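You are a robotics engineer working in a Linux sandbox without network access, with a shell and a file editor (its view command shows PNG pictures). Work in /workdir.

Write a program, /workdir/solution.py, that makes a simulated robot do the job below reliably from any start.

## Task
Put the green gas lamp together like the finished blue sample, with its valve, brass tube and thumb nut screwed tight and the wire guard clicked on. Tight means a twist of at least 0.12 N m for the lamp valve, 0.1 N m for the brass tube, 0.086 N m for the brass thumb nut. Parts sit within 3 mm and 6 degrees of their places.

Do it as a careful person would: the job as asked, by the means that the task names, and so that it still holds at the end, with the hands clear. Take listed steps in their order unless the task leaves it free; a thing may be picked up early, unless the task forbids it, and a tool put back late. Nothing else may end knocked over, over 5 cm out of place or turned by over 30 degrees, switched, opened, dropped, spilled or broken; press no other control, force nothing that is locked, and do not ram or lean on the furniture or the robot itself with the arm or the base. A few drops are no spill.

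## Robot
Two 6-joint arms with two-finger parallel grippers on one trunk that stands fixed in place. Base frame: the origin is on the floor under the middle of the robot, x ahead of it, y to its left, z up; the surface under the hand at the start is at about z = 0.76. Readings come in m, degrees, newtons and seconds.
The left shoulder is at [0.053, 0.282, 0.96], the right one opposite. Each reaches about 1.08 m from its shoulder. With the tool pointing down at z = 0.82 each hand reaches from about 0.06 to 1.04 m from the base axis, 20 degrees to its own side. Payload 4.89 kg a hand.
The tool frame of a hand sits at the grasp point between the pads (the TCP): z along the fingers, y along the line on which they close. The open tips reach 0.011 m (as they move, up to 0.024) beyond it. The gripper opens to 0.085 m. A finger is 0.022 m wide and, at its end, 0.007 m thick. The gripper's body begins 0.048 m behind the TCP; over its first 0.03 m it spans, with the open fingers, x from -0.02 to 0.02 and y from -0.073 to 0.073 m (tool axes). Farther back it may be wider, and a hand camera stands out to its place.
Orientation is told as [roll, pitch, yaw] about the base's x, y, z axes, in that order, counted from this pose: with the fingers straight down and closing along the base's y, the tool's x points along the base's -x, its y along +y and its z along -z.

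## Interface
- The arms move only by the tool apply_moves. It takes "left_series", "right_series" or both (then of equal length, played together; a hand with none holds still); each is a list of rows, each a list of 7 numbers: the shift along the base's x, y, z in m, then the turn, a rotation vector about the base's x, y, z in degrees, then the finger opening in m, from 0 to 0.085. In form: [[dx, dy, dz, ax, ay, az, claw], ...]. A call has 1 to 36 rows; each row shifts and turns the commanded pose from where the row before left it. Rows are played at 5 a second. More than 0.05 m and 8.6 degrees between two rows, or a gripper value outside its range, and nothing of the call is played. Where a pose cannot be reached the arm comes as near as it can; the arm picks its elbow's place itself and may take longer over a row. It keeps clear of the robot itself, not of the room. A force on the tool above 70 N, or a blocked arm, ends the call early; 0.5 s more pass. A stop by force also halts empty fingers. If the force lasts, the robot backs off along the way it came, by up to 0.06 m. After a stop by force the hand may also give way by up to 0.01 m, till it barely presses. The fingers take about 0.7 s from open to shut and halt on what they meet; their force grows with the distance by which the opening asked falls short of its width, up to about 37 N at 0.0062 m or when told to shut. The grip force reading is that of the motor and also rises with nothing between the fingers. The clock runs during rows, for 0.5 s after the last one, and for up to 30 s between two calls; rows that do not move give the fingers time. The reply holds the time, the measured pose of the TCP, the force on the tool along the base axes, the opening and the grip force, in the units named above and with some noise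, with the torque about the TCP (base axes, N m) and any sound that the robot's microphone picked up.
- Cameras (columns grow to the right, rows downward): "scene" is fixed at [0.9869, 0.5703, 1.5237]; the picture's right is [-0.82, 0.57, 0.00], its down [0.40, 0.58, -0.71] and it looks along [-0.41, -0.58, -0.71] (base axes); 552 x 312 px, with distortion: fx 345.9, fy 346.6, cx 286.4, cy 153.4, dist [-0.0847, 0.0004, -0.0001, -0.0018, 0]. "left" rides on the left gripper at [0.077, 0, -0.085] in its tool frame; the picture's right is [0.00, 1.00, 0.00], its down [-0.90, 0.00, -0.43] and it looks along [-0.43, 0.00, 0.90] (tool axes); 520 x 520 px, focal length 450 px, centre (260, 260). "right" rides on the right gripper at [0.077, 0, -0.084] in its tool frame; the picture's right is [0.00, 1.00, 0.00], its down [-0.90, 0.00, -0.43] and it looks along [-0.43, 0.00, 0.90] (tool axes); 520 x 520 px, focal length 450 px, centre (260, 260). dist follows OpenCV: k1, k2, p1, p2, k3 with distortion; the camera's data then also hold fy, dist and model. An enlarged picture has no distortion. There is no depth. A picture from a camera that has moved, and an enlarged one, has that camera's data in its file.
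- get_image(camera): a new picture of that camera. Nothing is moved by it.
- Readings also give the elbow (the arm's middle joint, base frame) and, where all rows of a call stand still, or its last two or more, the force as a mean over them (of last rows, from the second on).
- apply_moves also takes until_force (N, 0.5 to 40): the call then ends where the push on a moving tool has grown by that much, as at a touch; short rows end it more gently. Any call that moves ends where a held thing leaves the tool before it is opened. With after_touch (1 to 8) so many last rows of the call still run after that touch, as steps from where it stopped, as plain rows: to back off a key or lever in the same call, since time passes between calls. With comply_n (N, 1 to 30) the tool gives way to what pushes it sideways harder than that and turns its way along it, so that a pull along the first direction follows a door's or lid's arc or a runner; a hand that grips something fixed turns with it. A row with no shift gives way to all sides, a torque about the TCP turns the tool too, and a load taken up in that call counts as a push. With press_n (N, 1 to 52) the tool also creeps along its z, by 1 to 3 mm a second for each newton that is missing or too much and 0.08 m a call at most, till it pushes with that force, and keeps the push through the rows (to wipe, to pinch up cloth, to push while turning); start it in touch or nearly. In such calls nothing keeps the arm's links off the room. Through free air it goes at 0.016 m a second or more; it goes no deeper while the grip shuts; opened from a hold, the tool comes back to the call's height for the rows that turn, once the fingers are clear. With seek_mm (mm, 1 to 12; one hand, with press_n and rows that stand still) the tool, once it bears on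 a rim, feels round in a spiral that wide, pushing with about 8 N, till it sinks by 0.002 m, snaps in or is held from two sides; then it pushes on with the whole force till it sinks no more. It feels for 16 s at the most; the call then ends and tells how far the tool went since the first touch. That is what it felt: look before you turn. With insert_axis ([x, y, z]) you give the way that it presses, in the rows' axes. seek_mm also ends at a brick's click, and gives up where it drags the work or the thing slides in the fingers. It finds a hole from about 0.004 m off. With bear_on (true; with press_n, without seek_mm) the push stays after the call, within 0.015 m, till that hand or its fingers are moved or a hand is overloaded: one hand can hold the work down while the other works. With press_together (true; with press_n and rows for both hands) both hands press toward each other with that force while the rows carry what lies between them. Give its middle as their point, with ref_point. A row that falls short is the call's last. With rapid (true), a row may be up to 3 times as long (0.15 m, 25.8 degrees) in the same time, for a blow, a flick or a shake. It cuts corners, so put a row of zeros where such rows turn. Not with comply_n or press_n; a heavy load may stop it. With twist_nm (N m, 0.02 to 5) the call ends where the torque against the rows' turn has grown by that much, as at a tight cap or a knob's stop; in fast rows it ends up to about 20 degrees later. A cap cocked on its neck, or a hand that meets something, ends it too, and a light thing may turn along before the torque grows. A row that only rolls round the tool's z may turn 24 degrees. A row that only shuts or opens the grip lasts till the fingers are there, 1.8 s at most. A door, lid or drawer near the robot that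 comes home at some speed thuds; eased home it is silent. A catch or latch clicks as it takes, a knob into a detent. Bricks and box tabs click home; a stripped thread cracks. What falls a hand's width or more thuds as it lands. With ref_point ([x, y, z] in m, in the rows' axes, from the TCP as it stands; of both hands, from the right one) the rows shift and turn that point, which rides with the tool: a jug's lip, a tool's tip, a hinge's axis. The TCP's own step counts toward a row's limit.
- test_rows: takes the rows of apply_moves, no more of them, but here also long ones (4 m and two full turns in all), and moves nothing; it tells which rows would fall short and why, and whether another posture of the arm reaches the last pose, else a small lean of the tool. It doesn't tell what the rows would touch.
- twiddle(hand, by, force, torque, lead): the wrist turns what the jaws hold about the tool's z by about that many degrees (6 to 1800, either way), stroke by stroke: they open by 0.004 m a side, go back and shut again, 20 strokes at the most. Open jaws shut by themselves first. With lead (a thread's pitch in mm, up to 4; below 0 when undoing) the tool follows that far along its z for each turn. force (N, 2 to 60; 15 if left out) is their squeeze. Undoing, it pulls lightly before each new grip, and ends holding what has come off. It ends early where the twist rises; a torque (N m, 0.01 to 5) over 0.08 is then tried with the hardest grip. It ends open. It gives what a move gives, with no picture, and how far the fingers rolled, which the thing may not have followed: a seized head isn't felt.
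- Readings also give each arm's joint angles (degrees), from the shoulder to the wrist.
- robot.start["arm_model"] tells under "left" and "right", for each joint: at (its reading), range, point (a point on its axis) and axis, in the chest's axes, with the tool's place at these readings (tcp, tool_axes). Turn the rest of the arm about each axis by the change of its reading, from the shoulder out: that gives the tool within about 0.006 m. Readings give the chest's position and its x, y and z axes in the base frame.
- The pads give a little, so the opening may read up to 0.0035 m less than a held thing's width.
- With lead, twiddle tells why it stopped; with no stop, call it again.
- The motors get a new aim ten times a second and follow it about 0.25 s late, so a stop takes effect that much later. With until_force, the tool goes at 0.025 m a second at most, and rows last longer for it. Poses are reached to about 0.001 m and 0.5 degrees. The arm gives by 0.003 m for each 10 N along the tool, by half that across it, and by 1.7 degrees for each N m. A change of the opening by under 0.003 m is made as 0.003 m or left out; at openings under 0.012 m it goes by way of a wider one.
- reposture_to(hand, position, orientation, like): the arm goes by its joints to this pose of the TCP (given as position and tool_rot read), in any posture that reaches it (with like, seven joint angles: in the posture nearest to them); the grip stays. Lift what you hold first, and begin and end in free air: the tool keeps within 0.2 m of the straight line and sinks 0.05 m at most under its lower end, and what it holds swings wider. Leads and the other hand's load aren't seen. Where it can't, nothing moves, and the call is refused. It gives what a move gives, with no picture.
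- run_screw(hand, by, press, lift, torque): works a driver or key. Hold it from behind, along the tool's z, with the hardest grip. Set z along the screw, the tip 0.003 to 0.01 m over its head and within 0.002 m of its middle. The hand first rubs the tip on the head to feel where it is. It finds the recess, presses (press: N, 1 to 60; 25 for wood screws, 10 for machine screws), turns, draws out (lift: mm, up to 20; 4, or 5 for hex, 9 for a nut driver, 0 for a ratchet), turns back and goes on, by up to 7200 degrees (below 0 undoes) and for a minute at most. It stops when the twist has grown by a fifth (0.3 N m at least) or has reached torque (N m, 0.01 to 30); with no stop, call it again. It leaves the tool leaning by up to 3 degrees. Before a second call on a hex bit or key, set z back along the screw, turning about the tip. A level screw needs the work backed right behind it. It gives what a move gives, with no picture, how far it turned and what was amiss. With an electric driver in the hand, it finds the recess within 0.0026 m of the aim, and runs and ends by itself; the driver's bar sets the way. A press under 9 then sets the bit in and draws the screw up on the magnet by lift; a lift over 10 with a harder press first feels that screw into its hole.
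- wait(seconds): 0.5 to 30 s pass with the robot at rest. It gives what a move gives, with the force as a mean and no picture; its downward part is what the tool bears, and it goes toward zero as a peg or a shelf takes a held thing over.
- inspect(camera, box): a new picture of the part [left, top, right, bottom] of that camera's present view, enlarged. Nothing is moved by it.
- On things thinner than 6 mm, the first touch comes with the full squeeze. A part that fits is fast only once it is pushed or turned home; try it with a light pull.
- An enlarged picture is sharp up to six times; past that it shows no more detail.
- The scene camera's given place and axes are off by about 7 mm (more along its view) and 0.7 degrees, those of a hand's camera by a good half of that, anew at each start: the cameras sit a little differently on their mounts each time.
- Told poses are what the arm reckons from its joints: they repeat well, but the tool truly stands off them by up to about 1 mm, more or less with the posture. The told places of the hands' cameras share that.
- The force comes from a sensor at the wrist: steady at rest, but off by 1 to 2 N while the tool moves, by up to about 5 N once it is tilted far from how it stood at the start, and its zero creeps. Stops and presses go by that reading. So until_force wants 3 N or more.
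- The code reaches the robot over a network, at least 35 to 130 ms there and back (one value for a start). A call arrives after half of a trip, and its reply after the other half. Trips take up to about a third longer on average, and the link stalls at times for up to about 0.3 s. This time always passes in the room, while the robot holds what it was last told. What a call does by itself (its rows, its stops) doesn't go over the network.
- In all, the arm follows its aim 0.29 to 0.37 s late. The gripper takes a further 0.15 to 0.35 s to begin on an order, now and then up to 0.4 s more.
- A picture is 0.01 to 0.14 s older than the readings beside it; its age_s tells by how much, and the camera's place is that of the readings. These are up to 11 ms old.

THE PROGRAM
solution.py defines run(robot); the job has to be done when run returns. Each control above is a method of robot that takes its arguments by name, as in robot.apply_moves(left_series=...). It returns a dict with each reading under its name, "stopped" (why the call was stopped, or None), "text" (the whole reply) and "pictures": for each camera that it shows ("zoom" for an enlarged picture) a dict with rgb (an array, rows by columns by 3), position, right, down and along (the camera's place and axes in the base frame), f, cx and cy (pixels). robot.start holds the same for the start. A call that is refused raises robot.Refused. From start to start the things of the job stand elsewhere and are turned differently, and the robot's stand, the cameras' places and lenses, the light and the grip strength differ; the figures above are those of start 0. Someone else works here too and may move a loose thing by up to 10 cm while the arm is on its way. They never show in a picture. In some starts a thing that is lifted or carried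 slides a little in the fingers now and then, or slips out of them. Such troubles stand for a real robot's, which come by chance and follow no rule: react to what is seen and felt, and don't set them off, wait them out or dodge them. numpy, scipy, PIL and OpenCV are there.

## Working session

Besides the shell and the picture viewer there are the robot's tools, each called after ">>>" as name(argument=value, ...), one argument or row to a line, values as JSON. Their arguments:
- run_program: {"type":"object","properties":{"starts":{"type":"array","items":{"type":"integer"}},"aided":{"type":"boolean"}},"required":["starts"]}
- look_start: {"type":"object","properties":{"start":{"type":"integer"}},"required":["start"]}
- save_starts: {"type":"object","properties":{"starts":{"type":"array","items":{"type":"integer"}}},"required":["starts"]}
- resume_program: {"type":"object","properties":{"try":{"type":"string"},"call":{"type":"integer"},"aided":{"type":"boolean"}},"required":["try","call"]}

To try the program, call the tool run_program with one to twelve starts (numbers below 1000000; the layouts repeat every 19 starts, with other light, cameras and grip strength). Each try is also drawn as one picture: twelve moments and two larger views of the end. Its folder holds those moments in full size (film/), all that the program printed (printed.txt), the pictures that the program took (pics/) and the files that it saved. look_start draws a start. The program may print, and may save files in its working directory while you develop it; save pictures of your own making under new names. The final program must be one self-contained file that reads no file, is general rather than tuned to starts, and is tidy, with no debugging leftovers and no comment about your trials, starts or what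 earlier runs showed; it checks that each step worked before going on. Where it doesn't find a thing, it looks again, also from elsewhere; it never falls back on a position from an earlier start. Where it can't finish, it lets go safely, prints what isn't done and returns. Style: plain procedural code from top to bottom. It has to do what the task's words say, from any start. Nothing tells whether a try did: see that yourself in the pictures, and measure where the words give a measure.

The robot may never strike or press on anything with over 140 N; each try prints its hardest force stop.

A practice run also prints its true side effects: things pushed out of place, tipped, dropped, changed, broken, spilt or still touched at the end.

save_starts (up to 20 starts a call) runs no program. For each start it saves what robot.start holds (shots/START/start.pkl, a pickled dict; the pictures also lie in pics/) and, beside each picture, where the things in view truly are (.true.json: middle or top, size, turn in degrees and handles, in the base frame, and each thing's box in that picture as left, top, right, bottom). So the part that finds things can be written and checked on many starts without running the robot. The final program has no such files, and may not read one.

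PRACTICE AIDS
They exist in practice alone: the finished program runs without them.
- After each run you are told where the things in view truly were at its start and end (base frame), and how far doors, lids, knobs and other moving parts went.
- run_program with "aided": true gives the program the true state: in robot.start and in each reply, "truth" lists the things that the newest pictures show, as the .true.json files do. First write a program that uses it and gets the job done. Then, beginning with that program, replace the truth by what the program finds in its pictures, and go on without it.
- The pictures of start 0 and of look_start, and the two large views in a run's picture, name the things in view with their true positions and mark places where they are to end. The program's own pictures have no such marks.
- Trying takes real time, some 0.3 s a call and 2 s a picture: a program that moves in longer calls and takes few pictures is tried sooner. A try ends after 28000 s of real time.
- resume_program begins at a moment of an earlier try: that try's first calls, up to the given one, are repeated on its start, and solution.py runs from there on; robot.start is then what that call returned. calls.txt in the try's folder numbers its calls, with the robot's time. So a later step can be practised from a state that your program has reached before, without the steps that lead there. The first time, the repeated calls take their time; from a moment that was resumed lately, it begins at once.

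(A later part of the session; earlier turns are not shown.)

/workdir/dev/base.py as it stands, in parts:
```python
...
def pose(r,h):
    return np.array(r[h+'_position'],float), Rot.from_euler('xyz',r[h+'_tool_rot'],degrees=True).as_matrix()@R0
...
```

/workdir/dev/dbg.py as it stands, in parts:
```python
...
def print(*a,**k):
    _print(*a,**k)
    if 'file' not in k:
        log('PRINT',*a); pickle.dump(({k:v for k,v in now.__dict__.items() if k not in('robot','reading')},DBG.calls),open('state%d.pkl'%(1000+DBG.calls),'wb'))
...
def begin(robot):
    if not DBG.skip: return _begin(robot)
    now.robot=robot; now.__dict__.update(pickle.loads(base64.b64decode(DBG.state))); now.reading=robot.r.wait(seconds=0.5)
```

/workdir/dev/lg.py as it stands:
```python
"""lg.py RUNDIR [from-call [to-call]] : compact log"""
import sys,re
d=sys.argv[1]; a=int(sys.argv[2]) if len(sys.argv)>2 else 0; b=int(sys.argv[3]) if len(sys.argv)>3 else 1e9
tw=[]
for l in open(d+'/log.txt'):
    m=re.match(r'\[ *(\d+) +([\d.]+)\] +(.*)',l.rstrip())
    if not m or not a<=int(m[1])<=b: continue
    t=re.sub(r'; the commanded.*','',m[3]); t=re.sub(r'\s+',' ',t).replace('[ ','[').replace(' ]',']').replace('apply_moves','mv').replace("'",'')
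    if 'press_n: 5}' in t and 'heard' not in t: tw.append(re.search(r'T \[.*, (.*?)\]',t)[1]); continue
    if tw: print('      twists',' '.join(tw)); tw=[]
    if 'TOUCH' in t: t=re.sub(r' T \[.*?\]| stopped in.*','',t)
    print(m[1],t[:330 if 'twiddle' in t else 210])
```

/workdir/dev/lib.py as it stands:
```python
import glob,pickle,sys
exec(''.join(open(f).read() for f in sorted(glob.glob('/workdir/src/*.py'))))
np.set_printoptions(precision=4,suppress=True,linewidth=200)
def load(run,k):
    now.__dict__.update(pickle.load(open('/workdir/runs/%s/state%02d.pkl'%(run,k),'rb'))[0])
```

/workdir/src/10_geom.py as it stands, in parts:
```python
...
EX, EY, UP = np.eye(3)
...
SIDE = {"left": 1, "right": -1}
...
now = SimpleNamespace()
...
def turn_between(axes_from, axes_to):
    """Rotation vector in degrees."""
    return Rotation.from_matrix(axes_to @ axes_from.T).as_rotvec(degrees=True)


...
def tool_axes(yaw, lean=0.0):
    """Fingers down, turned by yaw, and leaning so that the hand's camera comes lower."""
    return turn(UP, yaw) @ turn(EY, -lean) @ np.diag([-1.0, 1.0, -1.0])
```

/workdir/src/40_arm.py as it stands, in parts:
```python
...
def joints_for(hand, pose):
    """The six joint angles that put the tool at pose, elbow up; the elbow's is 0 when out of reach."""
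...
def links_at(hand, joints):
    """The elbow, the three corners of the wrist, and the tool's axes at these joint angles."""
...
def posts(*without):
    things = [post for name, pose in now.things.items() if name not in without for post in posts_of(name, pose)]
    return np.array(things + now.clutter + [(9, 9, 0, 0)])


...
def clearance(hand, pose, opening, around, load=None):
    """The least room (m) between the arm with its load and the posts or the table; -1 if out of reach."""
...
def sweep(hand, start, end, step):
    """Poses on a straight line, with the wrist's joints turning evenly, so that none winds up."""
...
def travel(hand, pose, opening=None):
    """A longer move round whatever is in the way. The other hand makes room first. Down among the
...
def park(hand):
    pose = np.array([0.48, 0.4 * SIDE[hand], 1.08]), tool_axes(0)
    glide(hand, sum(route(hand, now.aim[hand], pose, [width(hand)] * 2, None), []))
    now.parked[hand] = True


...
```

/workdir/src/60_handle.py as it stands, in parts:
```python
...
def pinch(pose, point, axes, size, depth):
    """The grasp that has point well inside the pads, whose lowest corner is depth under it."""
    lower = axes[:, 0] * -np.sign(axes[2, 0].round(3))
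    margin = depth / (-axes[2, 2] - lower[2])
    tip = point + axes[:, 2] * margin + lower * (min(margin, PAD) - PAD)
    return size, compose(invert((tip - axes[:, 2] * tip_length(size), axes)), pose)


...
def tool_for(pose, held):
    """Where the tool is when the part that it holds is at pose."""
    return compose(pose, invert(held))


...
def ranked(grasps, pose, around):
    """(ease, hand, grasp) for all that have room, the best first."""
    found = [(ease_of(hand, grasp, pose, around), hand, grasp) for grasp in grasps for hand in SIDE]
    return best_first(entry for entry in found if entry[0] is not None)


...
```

```bash
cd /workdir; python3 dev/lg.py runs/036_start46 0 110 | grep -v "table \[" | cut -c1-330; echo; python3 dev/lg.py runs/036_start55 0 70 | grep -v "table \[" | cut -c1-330
```

```text
0 STEP 1 survey () real 0
10 STEP 2 calibrate (right,) real 52
14 mv r {until_force: 3.5} [0.7006, -0.0799, 0.7842] yaw 0.1 F [-0.1, 0.3, 1.1] w 0.0199
14 feel True left [0.6 0.1 19.9]
16 mv r {until_force: 3.5} [0.7004, -0.0799, 0.7843] yaw 0.1 F [0.0, 0.2, 0.8] w 0.0199
16 feel True left [-0.24 0.07 4.]
17 touch_table -> right rise 0.00
20 o001 sighting burner [0.65 -0.1387 0.7597] d [2.9 -1.4 -0.3] [-0. -0. -0.] m 0.82 cpu 0.4 true [0.651, -0.137, 0.77] tilt 0
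23 o002 sighting burner [0.6388 -0.152 0.7492] d [-11.2 -13.3 -10.8] [-0. -0. 0.] m 0.09 cpu 0.4 true [0.714, -0.187, 0.77] tilt 0
25 o003 sighting burner [0.6354 -0.133 0.7619] d [-14.6 5.7 1.9] [0. -0. 0.] m 0.17 cpu 0.4 true [0.714, -0.187, 0.77] tilt 0
27 o004 sighting burner [0.6323 -0.1505 0.7656] d [-17.7 -11.8 5.6] [-0. 0. 0.] m 0.12 cpu 0.4 true [0.714, -0.187, 0.77] tilt 0
30 o005 sighting burner [0.6427 -0.133 0.7625] d [-7.3 5.6 2.5] [0. -0. -0.] m 0.06 cpu 0.3 true [0.714, -0.187, 0.77] tilt 0
33 o006 sighting burner [0.6361 -0.1265 0.7529] d [-13.9 12.2 -7.1] [-0. -0. -0.] m 0.12 cpu 0.3 true [0.714, -0.187, 0.77] tilt 0
36 o007 sighting burner [0.6359 -0.1508 0.7621] d [-14.2 -12.1 2.1] [0. -0. 0.] m 0.10 cpu 0.4 true [0.714, -0.187, 0.77] tilt 0
39 o008 sighting burner [0.6426 -0.1449 0.7578] d [-7.5 -6.2 -2.2] [-0. -0. -0.] m 0.05 cpu 0.3 true [0.714, -0.187, 0.77] tilt 0
41 o009 sighting burner [0.6335 -0.1265 0.7651] d [-16.5 12.1 5.1] [0. 0. -0.] m 0.10 cpu 0.4 true [0.714, -0.187, 0.77] tilt 0
44 o010 sighting burner [0.6345 -0.138 0.7715] d [-15.5 0.7 11.5] [0. 0. 0.] m 0.23 cpu 0.4 true [0.714, -0.187, 0.77] tilt 0
44 PRINT Setback: the right cameras pictures of the burner dont agree.
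44 empty_hands
59 mv r {until_force: 3.5} [0.7, -0.1, 0.7841] yaw -0.1 F [0.8, 0.0, 0.2] w 0.0196
59 feel True left [-0. -0. 19.8]
61 mv r {until_force: 3.5} [0.7001, -0.1001, 0.7842] yaw -0.1 F [0.3, 0.2, 0.3] w 0.0196
61 feel True left [0.19 -0.09 3.95]
62 touch_table -> right rise -0.10
65 o011 sighting nut [0.7111 -0.3642 0.7616] d [-0.9 1.5 1.6] [-0. 0. 0.] m 0.94 cpu 0.3 true [0.712, -0.362, 0.766] tilt 0
68 o012 sighting nut [0.7107 -0.3633 0.7597] d [-0.5 0.9 -0.3] [-0. 0. 0.] m 0.93 cpu 0.3 true [0.712, -0.362, 0.766] tilt 0
70 o013 sighting nut [0.7114 -0.3651 0.7604] d [1.5 -2.8 0.4] [-0. -0. 0.] m 0.96 cpu 0.3 true [0.712, -0.362, 0.766] tilt 0
72 o014 sighting nut [0.7123 -0.3631 0.761] d [0.1 -0.4 1.] [-0. -0. 0.] m 0.95 cpu 0.3 true [0.712, -0.362, 0.766] tilt 0
75 o015 sighting nut [0.7124 -0.3624 0.7607] d [0.1 0.3 0.7] [0. 0. 0.] m 0.95 cpu 0.3 true [0.712, -0.362, 0.766] tilt 0
78 o016 sighting nut [0.7118 -0.3627 0.7605] d [-0.5 0. 0.5] [-0. 0. 0.] m 0.97 cpu 0.3 true [0.712, -0.362, 0.766] tilt 0
81 o017 sighting nut [0.7123 -0.3628 0.7608] d [-0. -0.2 0.8] [0. -0. 0.] m 0.86 cpu 0.3 true [0.712, -0.362, 0.766] tilt 0
84 o018 sighting nut [0.7121 -0.3629 0.7607] d [-0.2 -0.2 0.7] [-0. 0. 0.] m 0.93 cpu 0.3 true [0.712, -0.362, 0.766] tilt 0
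86 o019 sighting nut [0.7123 -0.3618 0.7616] d [0. 0.9 1.6] [0. 0. 0.] m 0.88 cpu 0.3 true [0.712, -0.362, 0.766] tilt 0
89 o020 sighting nut [0.7123 -0.3624 0.7606] d [-0.1 0.2 0.6] [0. 0. 0.] m 0.89 cpu 0.3 true [0.712, -0.362, 0.766] tilt 0
89 calibrate -> right [75.54 -0.74 -84.68] [-20.08 -19.71 88.74]
89 calibrate -> shift [0.1 1.4 0.8] rot [0.13 0.21 0.56] res [0.06 0.07] depth [1.2 0.7 0.9 1.4 1.4 1. 0.8 0.7 1.7 0.7]
89 STEP 3 calibrate (left,) real 239
94 mv l {until_force: 3.5} [0.7199, 0.0994, 0.7835] yaw 0.3 F [-0.8, -0.4, 0.8] w 0.0196
94 feel True left [-0.1 -0.6 19.2]
96 mv l {until_force: 3.5} [0.7198, 0.0993, 0.7835] yaw 0.3 F [0.4, 0.1, 0.2] w 0.0196
96 feel True left [-0.1 -0.02 4.]
97 touch_table -> left rise -0.80
100 o021 sighting holder [0.6961 0.1879 0.7662] d [-0.3 -1.3 6.] [0. 0. 0.] m 0.89 cpu 0.4 true [0.698, 0.186, 0.767] tilt 0
103 o022 sighting holder [0.6963 0.1874 0.7621] d [-0. -0.5 2.1] [0. 0. 0.] m 0.90 cpu 0.4 true [0.698, 0.186, 0.767] tilt 0
105 o023 sighting holder [0.6955 0.1852 0.7606] d [-2. -1.6 0.6] [-0. -0. 0.] m 0.85 cpu 0.4 true [0.698, 0.186, 0.767] tilt 0
108 o024 sighting holder [0.6967 0.1847 0.7605] d [-0.7 -0.2 0.5] [-0. -0. 0.] m 0.91 cpu 0.4 true [0.698, 0.186, 0.767] tilt 0

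0 STEP 1 survey () real 0
10 STEP 2 calibrate (right,) real 54
14 mv r {until_force: 3.5} [0.7206, 0.06, 0.7832] yaw 44.8 F [0.4, 0.0, 0.5] w 0.0205
14 feel True left [0.6 -0. 18.9]
16 mv r {until_force: 3.5} [0.7202, 0.0599, 0.7832] yaw 44.8 F [0.4, 0.7, 0.7] w 0.0205
16 feel True left [-0.45 -0.13 3.85]
17 touch_table -> right rise -1.10
20 o001 sighting holder [0.654 0.1459 0.7589] d [1.7 7.9 -1.4] [0. -0. 0.] m 0.84 cpu 0.4 true [0.654, 0.144, 0.767] tilt 0
23 o002 sighting holder [0.6535 0.1447 0.76] d [-0.5 -1.2 -0.] [0. -0. 0.] m 0.91 cpu 0.4 true [0.654, 0.144, 0.767] tilt 0
25 o003 sighting holder [0.6555 0.1427 0.7605] d [2.5 -0.4 0.5] [-0. -0. 0.] m 0.89 cpu 0.4 true [0.654, 0.144, 0.767] tilt 0
27 o004 sighting holder [0.6546 0.1445 0.7604] d [0.1 -0.1 0.4] [-0. -0. 0.] m 0.86 cpu 0.4 true [0.654, 0.144, 0.767] tilt 0
30 o005 sighting holder [0.654 0.1443 0.7604] d [-0.5 -0.2 0.4] [-0. -0. 0.] m 0.85 cpu 0.4 true [0.654, 0.144, 0.767] tilt 0
33 o006 sighting holder [0.6549 0.1448 0.7599] d [0.4 0.2 -0.1] [-0. -0. 0.] m 0.85 cpu 0.4 true [0.654, 0.144, 0.767] tilt 0
36 o007 sighting holder [0.6549 0.1443 0.7595] d [0.4 -0.2 -0.5] [0. -0. 0.] m 0.84 cpu 0.5 true [0.654, 0.144, 0.767] tilt 0
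39 o008 sighting holder [0.6544 0.1445 0.76] d [-0.1 0. 0.] [-0. -0. 0.] m 0.86 cpu 0.4 true [0.654, 0.144, 0.767] tilt 0
41 o009 sighting holder [0.6545 0.1444 0.7601] d [-0. -0.1 0.1] [-0. -0. 0.] m 0.84 cpu 0.4 true [0.654, 0.144, 0.767] tilt 0
44 o010 sighting holder [0.6546 0.1445 0.76] d [0.1 0. -0.] [0. -0. 0.] m 0.87 cpu 0.4 true [0.654, 0.144, 0.767] tilt 0
44 calibrate -> right [74.56 -0.06 -86.16] [-19.39 -20.02 88.07]
44 calibrate -> shift [0.9 2.4 -0.7] rot [0.28 -0.39 -0.39] res [0.05 0.08] depth [-0.2 -0.1 -0.2 -0.3 -0.3 -0.2 -0.3 -0.1 -0.2 -0.3]
44 STEP 3 calibrate (left,) real 130
49 mv l {until_force: 3.5} [0.7203, 0.0593, 0.7923] yaw 45.0 F [0.1, -1.0, 0.7] w 0.0205
49 feel True left [0.3 -0.7 28.]
49 PRINT Setback: the fingers met something on their way to the table.
49 empty_hands
65 mv l {until_force: 3.5} [0.7803, 0.16, 0.7841] yaw 0.0 F [0.2, -0.4, 0.8] w 0.0205
65 feel True left [0.3 -0. 19.8]
67 mv l {until_force: 3.5} [0.78, 0.1599, 0.7839] yaw 0.0 F [-0.5, -0.4, 0.9] w 0.0205
67 feel True left [-0.24 -0.04 3.9]
68 touch_table -> left rise -0.40
```

```bash
cd /workdir && python3 dev/lg.py runs/036_start46 120 220 | grep -v "table \[" | cut -c1-330 | head -40; echo; python3 dev/lg.py runs/036_start55 92 175 | grep -v "table \[" | cut -c1-330 | head -50; grep -h "fell" runs/036_start46/log.txt | head -3; ls runs/036_start46/
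```

```text
128 STEP 5 bring_cartridge () real 341
128 choose_spot -> [0.75 -0.02 0.76] from [0.8213 -0.0711 0.76] blocking []
128 pick right cartridge [0.821 -0.071 0.76] tilt 0 head 16 lean 0
131 o029 measure nipple [0.821 -0.0702 0.76] d [-0.3 0.9 -0.] [-0. 0. 0.] m 0.89 0.05 0.03 cpu 0.2
133 feel False left [0.54 -0.36 -0.06]
134 o030 shows_at nipple True [0.8208 -0.0703 0.76] d [-0. 0.1 0.] [-0. 0. -0.] m 0.98 0.98 0.43 0.50 cpu 0.2
136 pick -> True w 10.4
136 set_down [0.75 -0.02 0.76] tilt 0 head 16
138 mv r {until_force: 4} [0.7502, -0.0194, 0.8818] yaw 15.0 F [0.9, 0.8, -6.0] w 0.0104
138 feel True left [0.06 -0.1 12.3]
141 o031 measure nipple [0.7501 -0.0194 0.7601] d [0.1 0.6 0.1] [-0. -0. 0.] m 0.90 0.19 0.07 cpu 0.2
141 STEP 6 flip (holder,) real 375
141 pick right holder [0.698 0.184 0.76] tilt 0 head 0 lean 65
144 PRINT Setback: the right hand fell 210 mm short.
144 empty_hands
155 pick right holder [0.7 0.186 0.76] tilt 0 head -0 lean 65
158 PRINT Setback: the right hand fell 141 mm short.
158 empty_hands
169 pick right holder [0.697 0.184 0.76] tilt 0 head 0 lean 65
172 PRINT Setback: the right hand fell 196 mm short.
172 empty_hands
183 pick right holder [0.698 0.184 0.76] tilt 0 head -0 lean 65
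186 PRINT Setback: the right hand fell 137 mm short.
186 empty_hands
197 pick right holder [0.698 0.184 0.76] tilt 0 head -0 lean 65
200 PRINT Setback: the right hand fell 162 mm short.
200 empty_hands
211 pick right holder [0.7 0.185 0.76] tilt 0 head -0 lean 65
214 PRINT Setback: the right hand fell 128 mm short.
214 PRINT gave up too many setbacks
214 END

92 o019 sighting holder [0.6544 0.1449 0.76] d [0.1 0.2 -0.] [0. -0. 0.] m 0.81 cpu 0.4 true [0.654, 0.144, 0.767] tilt 0
95 o020 sighting holder [0.6544 0.1443 0.7602] d [-0. -0.4 0.2] [0. -0. 0.] m 0.87 cpu 0.4 true [0.654, 0.144, 0.767] tilt 0
95 calibrate -> left [74.19 4.98 -79.52] [-19.89 -19.82 88.29]
95 calibrate -> shift [4.5 0.6 5.8] rot [0.12 0.03 -0.06] res [0.04 0.1] depth [-0.3 -0.2 -0.2 -0.4 -0.2 -0.2 -0.3 -0.3 -0.3 -0.3]
95 STEP 4 survey () real 279
104 STEP 5 bring_cartridge () real 328
104 choose_spot -> [0.76 0. 0.76] from [0.8594 -0.0271 0.76] blocking [glass, hood]
104 pick left glass [0.712 -0.024 0.76] tilt 0 head 0 lean 0
109 o021 measure glass [0.7109 -0.0237 0.7604] d [-0.7 0.2 0.3] [-0. -0. 0.] m 0.88 0.21 0.19 cpu 0.1 true [0.711, -0.024, 0.799] tilt 0
111 feel False left [0.23 -0.21 0.22]
112 o022 shows_at glass True [0.7106 -0.0236 0.7605] d [-0.3 0.1 0.4] [0. -0. 0.] m 0.78 0.78 0.25 0.24 cpu 0.1 true [0.711, -0.024, 0.799] tilt 0
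114 pick -> True w 49.8
114 set_down [0.825 0.175 0.76] tilt 0 head 0
116 o023 check_hold glass True m [0.94 0.93 0.93 0.93 0.93] moved [0.2 -0.3 -0.3] rot [-0.1 -0. 0.] held [0.3 -0.3 64.7] fit [0.8244 0.1745 0.7962] true [0.824, 0.174, 0.835] tilt 0
118 mv l {until_force: 4} [0.8261, 0.1746, 0.8245] yaw -14.8 F [0.2, -0.6, 1.0] w 0.0498
118 feel True left [0.63 -0.19 12.23]
121 o024 shows_at glass True [0.8257 0.1752 0.7605] d [0.7 0.1 0.5] [0. -0. -0.] m 0.67 0.67 0.19 0.21 cpu 0.1 true [0.826, 0.175, 0.799] tilt 0
121 pick right hood [0.746 0.071 0.76] tilt 0 head 0 lean 0
126 o025 measure hood [0.7458 0.0707 0.7603] d [-0.6 -0.1 0.4] [-0. -0. -0.] m 0.92 0.12 0.08 0.22 0.13 0.14 cpu 0.3 true [0.746, 0.071, 0.771] tilt 0
128 feel False left [-0.32 -0.59 -0.65]
129 o026 shows_at hood True [0.7457 0.0708 0.7602] d [-0.1 0.1 0.3] [-0. -0. 0.] m 0.92 0.92 0.21 0.17 cpu 0.1 true [0.746, 0.071, 0.771] tilt 0
131 pick -> True w 20.5
131 set_down [0.72 -0.395 0.76] tilt 0 head -30
134 o027 check_hold hood True m [0.96 0.95 0.95 0.95 0.96] moved [-0.3 -0.1 -0.2] rot [-0.1 -0.2 0.] held [-0.8 -0.1 34.8] fit [0.7206 -0.3952 0.7945] true [0.72, -0.395, 0.805] tilt 0
136 mv r {until_force: 4} [0.7197, -0.3944, 0.7939] yaw -0.1 F [0.0, -0.3, 0.4] w 0.0205
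136 feel True left [0.44 0.44 12.19]
139 o028 shows_at hood True [0.7201 -0.3942 0.7606] d [0.1 0.8 0.6] [0. 0. -0.] m 0.86 0.87 0.23 0.21 cpu 0.1 true [0.72, -0.395, 0.771] tilt 0
139 pick right cartridge [0.859 -0.027 0.76] tilt 0 head 24 lean 10
142 o029 measure nipple [0.8594 -0.0273 0.76] d [-0.1 -0.2 0.] [-0. -0. 0.] m 0.92 0.21 0.04 cpu 0.1
144 feel False left [0.56 0.29 0.8]
145 o030 shows_at nipple True [0.8592 -0.0273 0.7602] d [0.1 -0. 0.2] [-0. 0. -0.] m 0.98 0.98 0.43 0.50 cpu 0.2
147 pick -> True w 9.9
147 set_down [0.76 0. 0.76] tilt 0 head 24
149 mv r {until_force: 4} [0.7643, 0.0011, 0.8827] yaw 15.1 F [0.1, -0.2, -5.9] w 0.0099
149 feel True left [0.34 0.47 12.3]
152 o031 measure nipple [0.7605 -0. 0.7603] d [0.5 -0. 0.3] [-0. 0. 0.] m 0.95 0.95 0.33 cpu 0.1
152 STEP 6 flip (holder,) real 459
152 pick right holder [0.655 0.144 0.76] tilt 0 head -0 lean 65
154 PRINT Setback: the right hand fell 77 mm short.
154 empty_hands
166 pick right holder [0.655 0.145 0.76] tilt 0 head 0 lean 65
169 PRINT Setback: the right hand fell 189 mm short.
169 empty_hands
[144  407.3] PRINT Setback: the right hand fell 210 mm short.
[158  468.2] PRINT Setback: the right hand fell 141 mm short.
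[172  524.9] PRINT Setback: the right hand fell 196 mm short.
calls.txt
film
film.png
log.txt
o001_burner.jpg
o002_burner.jpg
o003_burner.jpg
o004_burner.jpg
o005_burner.jpg
o006_burner.jpg
o007_burner.jpg
o008_burner.jpg
o009_burner.jpg
o010_burner.jpg
o011_nut.jpg
o012_nut.jpg
o013_nut.jpg
o014_nut.jpg
o015_nut.jpg
o016_nut.jpg
o017_nut.jpg
o018_nut.jpg
o019_nut.jpg
o020_nut.jpg
o021_holder.jpg
o022_holder.jpg
o023_holder.jpg
o024_holder.jpg
o025_holder.jpg
o026_holder.jpg
o027_holder.jpg
o028_holder.jpg
o029_nipple.jpg
o030_nipple.jpg
o031_nipple.jpg
pics
printed.txt
s1_0.jpg
s1_1.jpg
s1_2.jpg
s1_3.jpg
s2_0.jpg
s2_1.jpg
s2_2.jpg
s2_3.jpg
s3_0.jpg
s3_1.jpg
s3_2.jpg
s3_3.jpg
s4_0.jpg
s4_1.jpg
s4_2.jpg
s4_3.jpg
s5_0.jpg
s5_1.jpg
s5_2.jpg
s5_3.jpg
s6_0.jpg
s6_1.jpg
s6_2.jpg
s6_3.jpg
s7_0.jpg
s7_1.jpg
s7_2.jpg
s7_3.jpg
s8_0.jpg
s8_1.jpg
s8_2.jpg
s8_3.jpg
solution.py
state01.pkl
state02.pkl
state03.pkl
state04.pkl
state05.pkl
state06.pkl
state1044.pkl
state1144.pkl
state1158.pkl
state1172.pkl
state1186.pkl
state1200.pkl
state1214.pkl
survey1.pkl
survey2.pkl
survey3.pkl
survey4.pkl
survey5.pkl
survey6.pkl
survey7.pkl
survey8.pkl
```

```bash
cd /workdir && python3 - <<'E'
exec(open('dev/lib.py').read())
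for run,k in [('036_start46',1144),('036_start46',1158),('036_start46',1172),('036_start55',1154),('036_start55',1169)]:
    load(run,k); p=now.aim['right']; j=joints_for('right',p); c,_=links_at('right',j)
    print(run,k,p[0],'z',p[1][:,2].round(2),'j',j.round(0),'corners',c.round(2).tolist())
    q=now.aim['left']; print('   left',q[0],links_at('left',joints_for('left',q))[0].round(2).tolist())
load('036_start46',6); name='holder'; pose=now.things[name]
for e,h,g in ranked([pinch(pose,pose[0]+UP*.01,tool_axes(y,-65),.0563,.0055) for y in range(-180,180,15)],pose,posts(name))[:8]:
    t=tool_for(pose,g[1]); j=joints_for(h,t); print(round(e*1000,1),h,t[1][:,2].round(2),j.round(0),links_at(h,j)[0].round(2).tolist())
E
grep -n "" runs/036_start46/calls.txt | sed -n 140,147p; head -c 1500 runs/036_start46/printed.txt
```

```text
036_start46 1144 [0.6438 0.0475 0.9077] z [ 0.78 -0.45 -0.43] j [  45.   49.   86.  164.  151. -123.] corners [[0.29, -0.19, 1.24], [0.49, 0.0, 0.96], [0.39, 0.1, 0.96], [0.45, 0.16, 1.01]]
   left [0.4799 0.4    1.0798] [[-0.03, 0.4, 1.38], [0.35, 0.5, 1.32], [0.38, 0.37, 1.32], [0.48, 0.4, 1.32]]
036_start46 1158 [0.5495 0.0842 1.0387] z [ 0.72 -0.49 -0.5 ] j [ 52.  33.  82. 122. 150. -92.] corners [[0.2, -0.24, 1.32], [0.42, 0.04, 1.15], [0.31, 0.12, 1.15], [0.38, 0.2, 1.16]]
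   left [0.4798 0.4002 1.08  ] [[-0.03, 0.4, 1.38], [0.35, 0.5, 1.32], [0.38, 0.37, 1.32], [0.48, 0.4, 1.32]]
036_start46 1172 [0.5302 0.059  1.0688] z [ 0.72 -0.48 -0.49] j [ 52.  27.  87. 122. 150. -92.] corners [[0.18, -0.27, 1.34], [0.4, 0.02, 1.18], [0.29, 0.1, 1.18], [0.36, 0.18, 1.19]]
   left [0.48   0.4001 1.0804] [[-0.03, 0.4, 1.38], [0.35, 0.5, 1.32], [0.38, 0.37, 1.32], [0.48, 0.4, 1.32]]
036_start55 1154 [0.6437 0.1434 0.9432] z [ 0.43 -0.6  -0.67] j [ 47.  58.  40.  86. 136. -47.] corners [[0.31, -0.16, 1.18], [0.57, 0.13, 1.13], [0.47, 0.22, 1.13], [0.54, 0.29, 1.11]]
   left [0.4798 0.3997 1.0801] [[-0.03, 0.4, 1.38], [0.35, 0.5, 1.32], [0.38, 0.37, 1.32], [0.48, 0.4, 1.32]]
036_start55 1169 [0.5839 0.0082 1.0696] z [ 0.63 -0.65 -0.43] j [ 46.  31.  81. 106. 154. -83.] corners [[0.21, -0.26, 1.33], [0.46, 0.0, 1.18], [0.36, 0.09, 1.18], [0.43, 0.17, 1.17]]
   left [0.48   0.3999 1.0801] [[-0.03, 0.4, 1.38], [0.35, 0.5, 1.32], [0.38, 0.37, 1.32], [0.48, 0.4, 1.32]]
7.1 right [ 0.78 -0.45 -0.42] [  49.   76.   48.  145.  153. -114.] [[0.33, -0.11, 1.07], [0.54, 0.14, 0.85], [0.44, 0.23, 0.85], [0.5, 0.3, 0.89]]
1.3 left [ 0.45  0.78 -0.42] [ 28.  55.  91. 149. 155. -94.] [[0.37, 0.25, 1.2], [0.56, 0.15, 0.88], [0.49, 0.03, 0.88], [0.58, -0.02, 0.89]]
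-4.3 left [ 0.64  0.64 -0.42] [  28.   58.   98.  188.  150. -127.] [[0.38, 0.25, 1.19], [0.52, 0.18, 0.83], [0.46, 0.06, 0.83], [0.53, 0.02, 0.89]]
140:140 398.2 s apply_moves
141:141 398.3 s inspect
142:142 400.5 s apply_moves
143:143 406.1 s apply_moves
144:144 407.3 s apply_moves
145:145 408.7 s apply_moves
146:146 411.2 s apply_moves
147:147 417.8 s apply_moves
Setback: the right camera's pictures of the burner don't agree.
Setback: the right hand fell 210 mm short.
Setback: the right hand fell 141 mm short.
Setback: the right hand fell 196 mm short.
Setback: the right hand fell 137 mm short.
Setback: the right hand fell 162 mm short.
Setback: the right hand fell 128 mm short.
gave up too many setbacks
```

View /workdir/runs/036_start46/film.png

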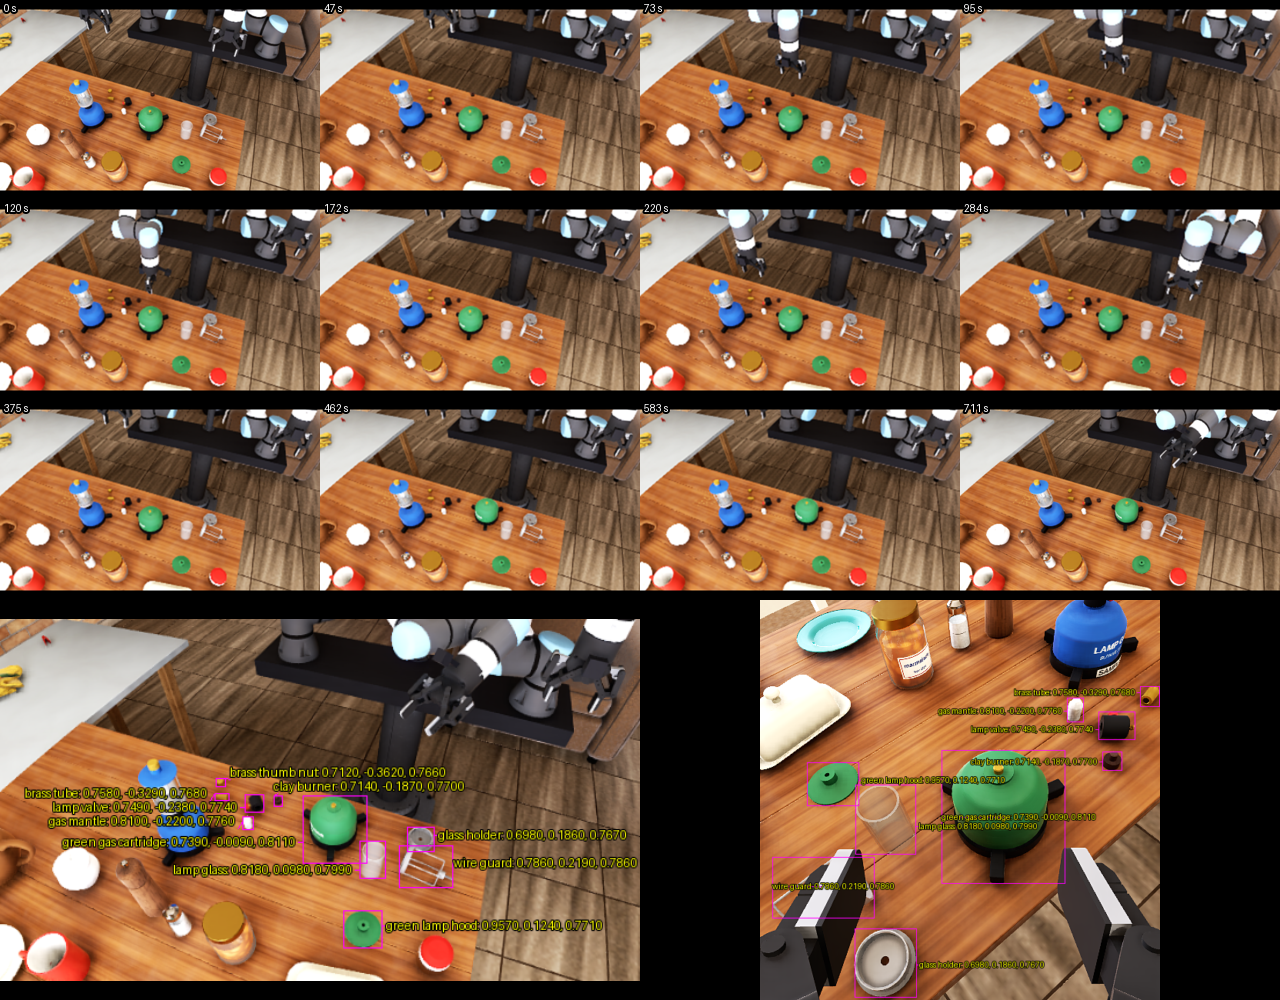

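```bash
cd /workdir && cat > exp/reach.py <<'E'

def run(robot):
    begin(robot); rng=np.random.default_rng(int(robot.start['right_position'][1]*1e4)%1000); out=[]
    hand='right' if rng.random()<2 else 'left'
    for hand in SIDE:
        other='left' if hand=='right' else 'right'
        park(other); now.parked[hand]=False
        travel(hand,(np.array([.62,.15*SIDE[hand],1.1]),tool_axes(0)))
        n=0
        while n<350:
            pose=np.array([rng.uniform(.58,.95),rng.uniform(-.5,.5),rng.uniform(.8,1.1)]),tool_axes(rng.uniform(-180,180),rng.uniform(-65,65))
            if clearance(hand,pose,.06,posts())<.005: continue
            ps=sweep(hand,now.aim[hand],pose,.04)
            if len(ps)>36 or min(clearance(hand,p,.06,posts()) for p in ps)<0: continue
            rows=[[*(b[0]-a[0]),*turn_between(a[1],b[1]),.06] for a,b in zip([now.aim[hand]]+ps,ps)]
            r=robot.test_rows(**{hand+'_series':np.array(rows).tolist()}); out.append((hand,ps,r['text'])); n+=1
    pickle.dump(out,open('reach.pkl','wb'))
E
python3 dev/build.py dbg extra=exp/reach.py
```

```text
1883 lines
```

>>> run_program(
  starts=[46],
  aided=true,
)

```text
start 46: the program ran to its end; ended at 81 s after 704 calls; force stops 0; side effects: none; picture: runs/037_start46/film.png
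truly, at the start (base frame, m): green gas cartridge middle [0.81, -0.06, 0.811], turned 46.0 degrees; glass holder middle [0.698, 0.186, 0.767], turned 85.0 degrees; clay burner middle [0.651, -0.137, 0.77], turned -29.0 degrees; gas mantle middle [0.81, -0.22, 0.776], turned 69.0 degrees; lamp glass middle [0.818, 0.098, 0.799], turned 156.0 degrees; green lamp hood middle [0.957, 0.124, 0.771], turned 165.0 degrees; lamp valve middle [0.749, -0.238, 0.774], turned -47.0 degrees; brass tube middle [0.758, -0.329, 0.768], turned -78.0 degrees; wire guard middle [0.786, 0.219, 0.786], turned 88.0 degrees; brass thumb nut middle [0.712, -0.362, 0.766], turned 28.0 degrees; finished blue gas lamp middle [0.91, -0.34, 0.887], turned -90.0 degrees
truly, at the end (base frame, m): green gas cartridge middle [0.81, -0.06, 0.811], turned 46.0 degrees; glass holder middle [0.698, 0.186, 0.767], turned 85.0 degrees; clay burner middle [0.651, -0.137, 0.77], turned -29.0 degrees; gas mantle middle [0.81, -0.22, 0.776], turned 69.0 degrees; lamp glass middle [0.818, 0.098, 0.799], turned 156.0 degrees; green lamp hood middle [0.957, 0.124, 0.771], turned 165.0 degrees; lamp valve middle [0.749, -0.238, 0.774], turned -47.0 degrees; brass tube middle [0.758, -0.329, 0.768], turned -78.0 degrees; wire guard middle [0.786, 0.219, 0.786], turned 88.0 degrees; brass thumb nut middle [0.712, -0.362, 0.766], turned 28.0 degrees; finished blue gas lamp middle [0.91, -0.34, 0.887], turned -90.0 degrees
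```

```bash
cd /workdir && ls && wc -l src/* && cat exp/reach.py
```

```text
__pycache__
dev
exp
pics
runs
shots
solution.py
src
start0
tru.py
   81 src/10_geom.py
   69 src/20_models.py
  166 src/30_fit.py
  296 src/40_arm.py
   63 src/50_camera.py
  209 src/55_find.py
  284 src/60_handle.py
  103 src/70_survey.py
  165 src/75_plan.py
  229 src/80_mount.py
   91 src/90_run.py
 1756 total

def run(robot):
    begin(robot); rng=np.random.default_rng(int(robot.start['right_position'][1]*1e4)%1000); out=[]
    hand='right' if rng.random()<2 else 'left'
    for hand in SIDE:
        other='left' if hand=='right' else 'right'
        park(other); now.parked[hand]=False
        travel(hand,(np.array([.62,.15*SIDE[hand],1.1]),tool_axes(0)))
        n=0
        while n<350:
            pose=np.array([rng.uniform(.58,.95),rng.uniform(-.5,.5),rng.uniform(.8,1.1)]),tool_axes(rng.uniform(-180,180),rng.uniform(-65,65))
            if clearance(hand,pose,.06,posts())<.005: continue
            ps=sweep(hand,now.aim[hand],pose,.04)
            if len(ps)>36 or min(clearance(hand,p,.06,posts()) for p in ps)<0: continue
            rows=[[*(b[0]-a[0]),*turn_between(a[1],b[1]),.06] for a,b in zip([now.aim[hand]]+ps,ps)]
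            r=robot.test_rows(**{hand+'_series':np.array(rows).tolist()}); out.append((hand,ps,r['text'])); n+=1
    pickle.dump(out,open('reach.pkl','wb'))
```

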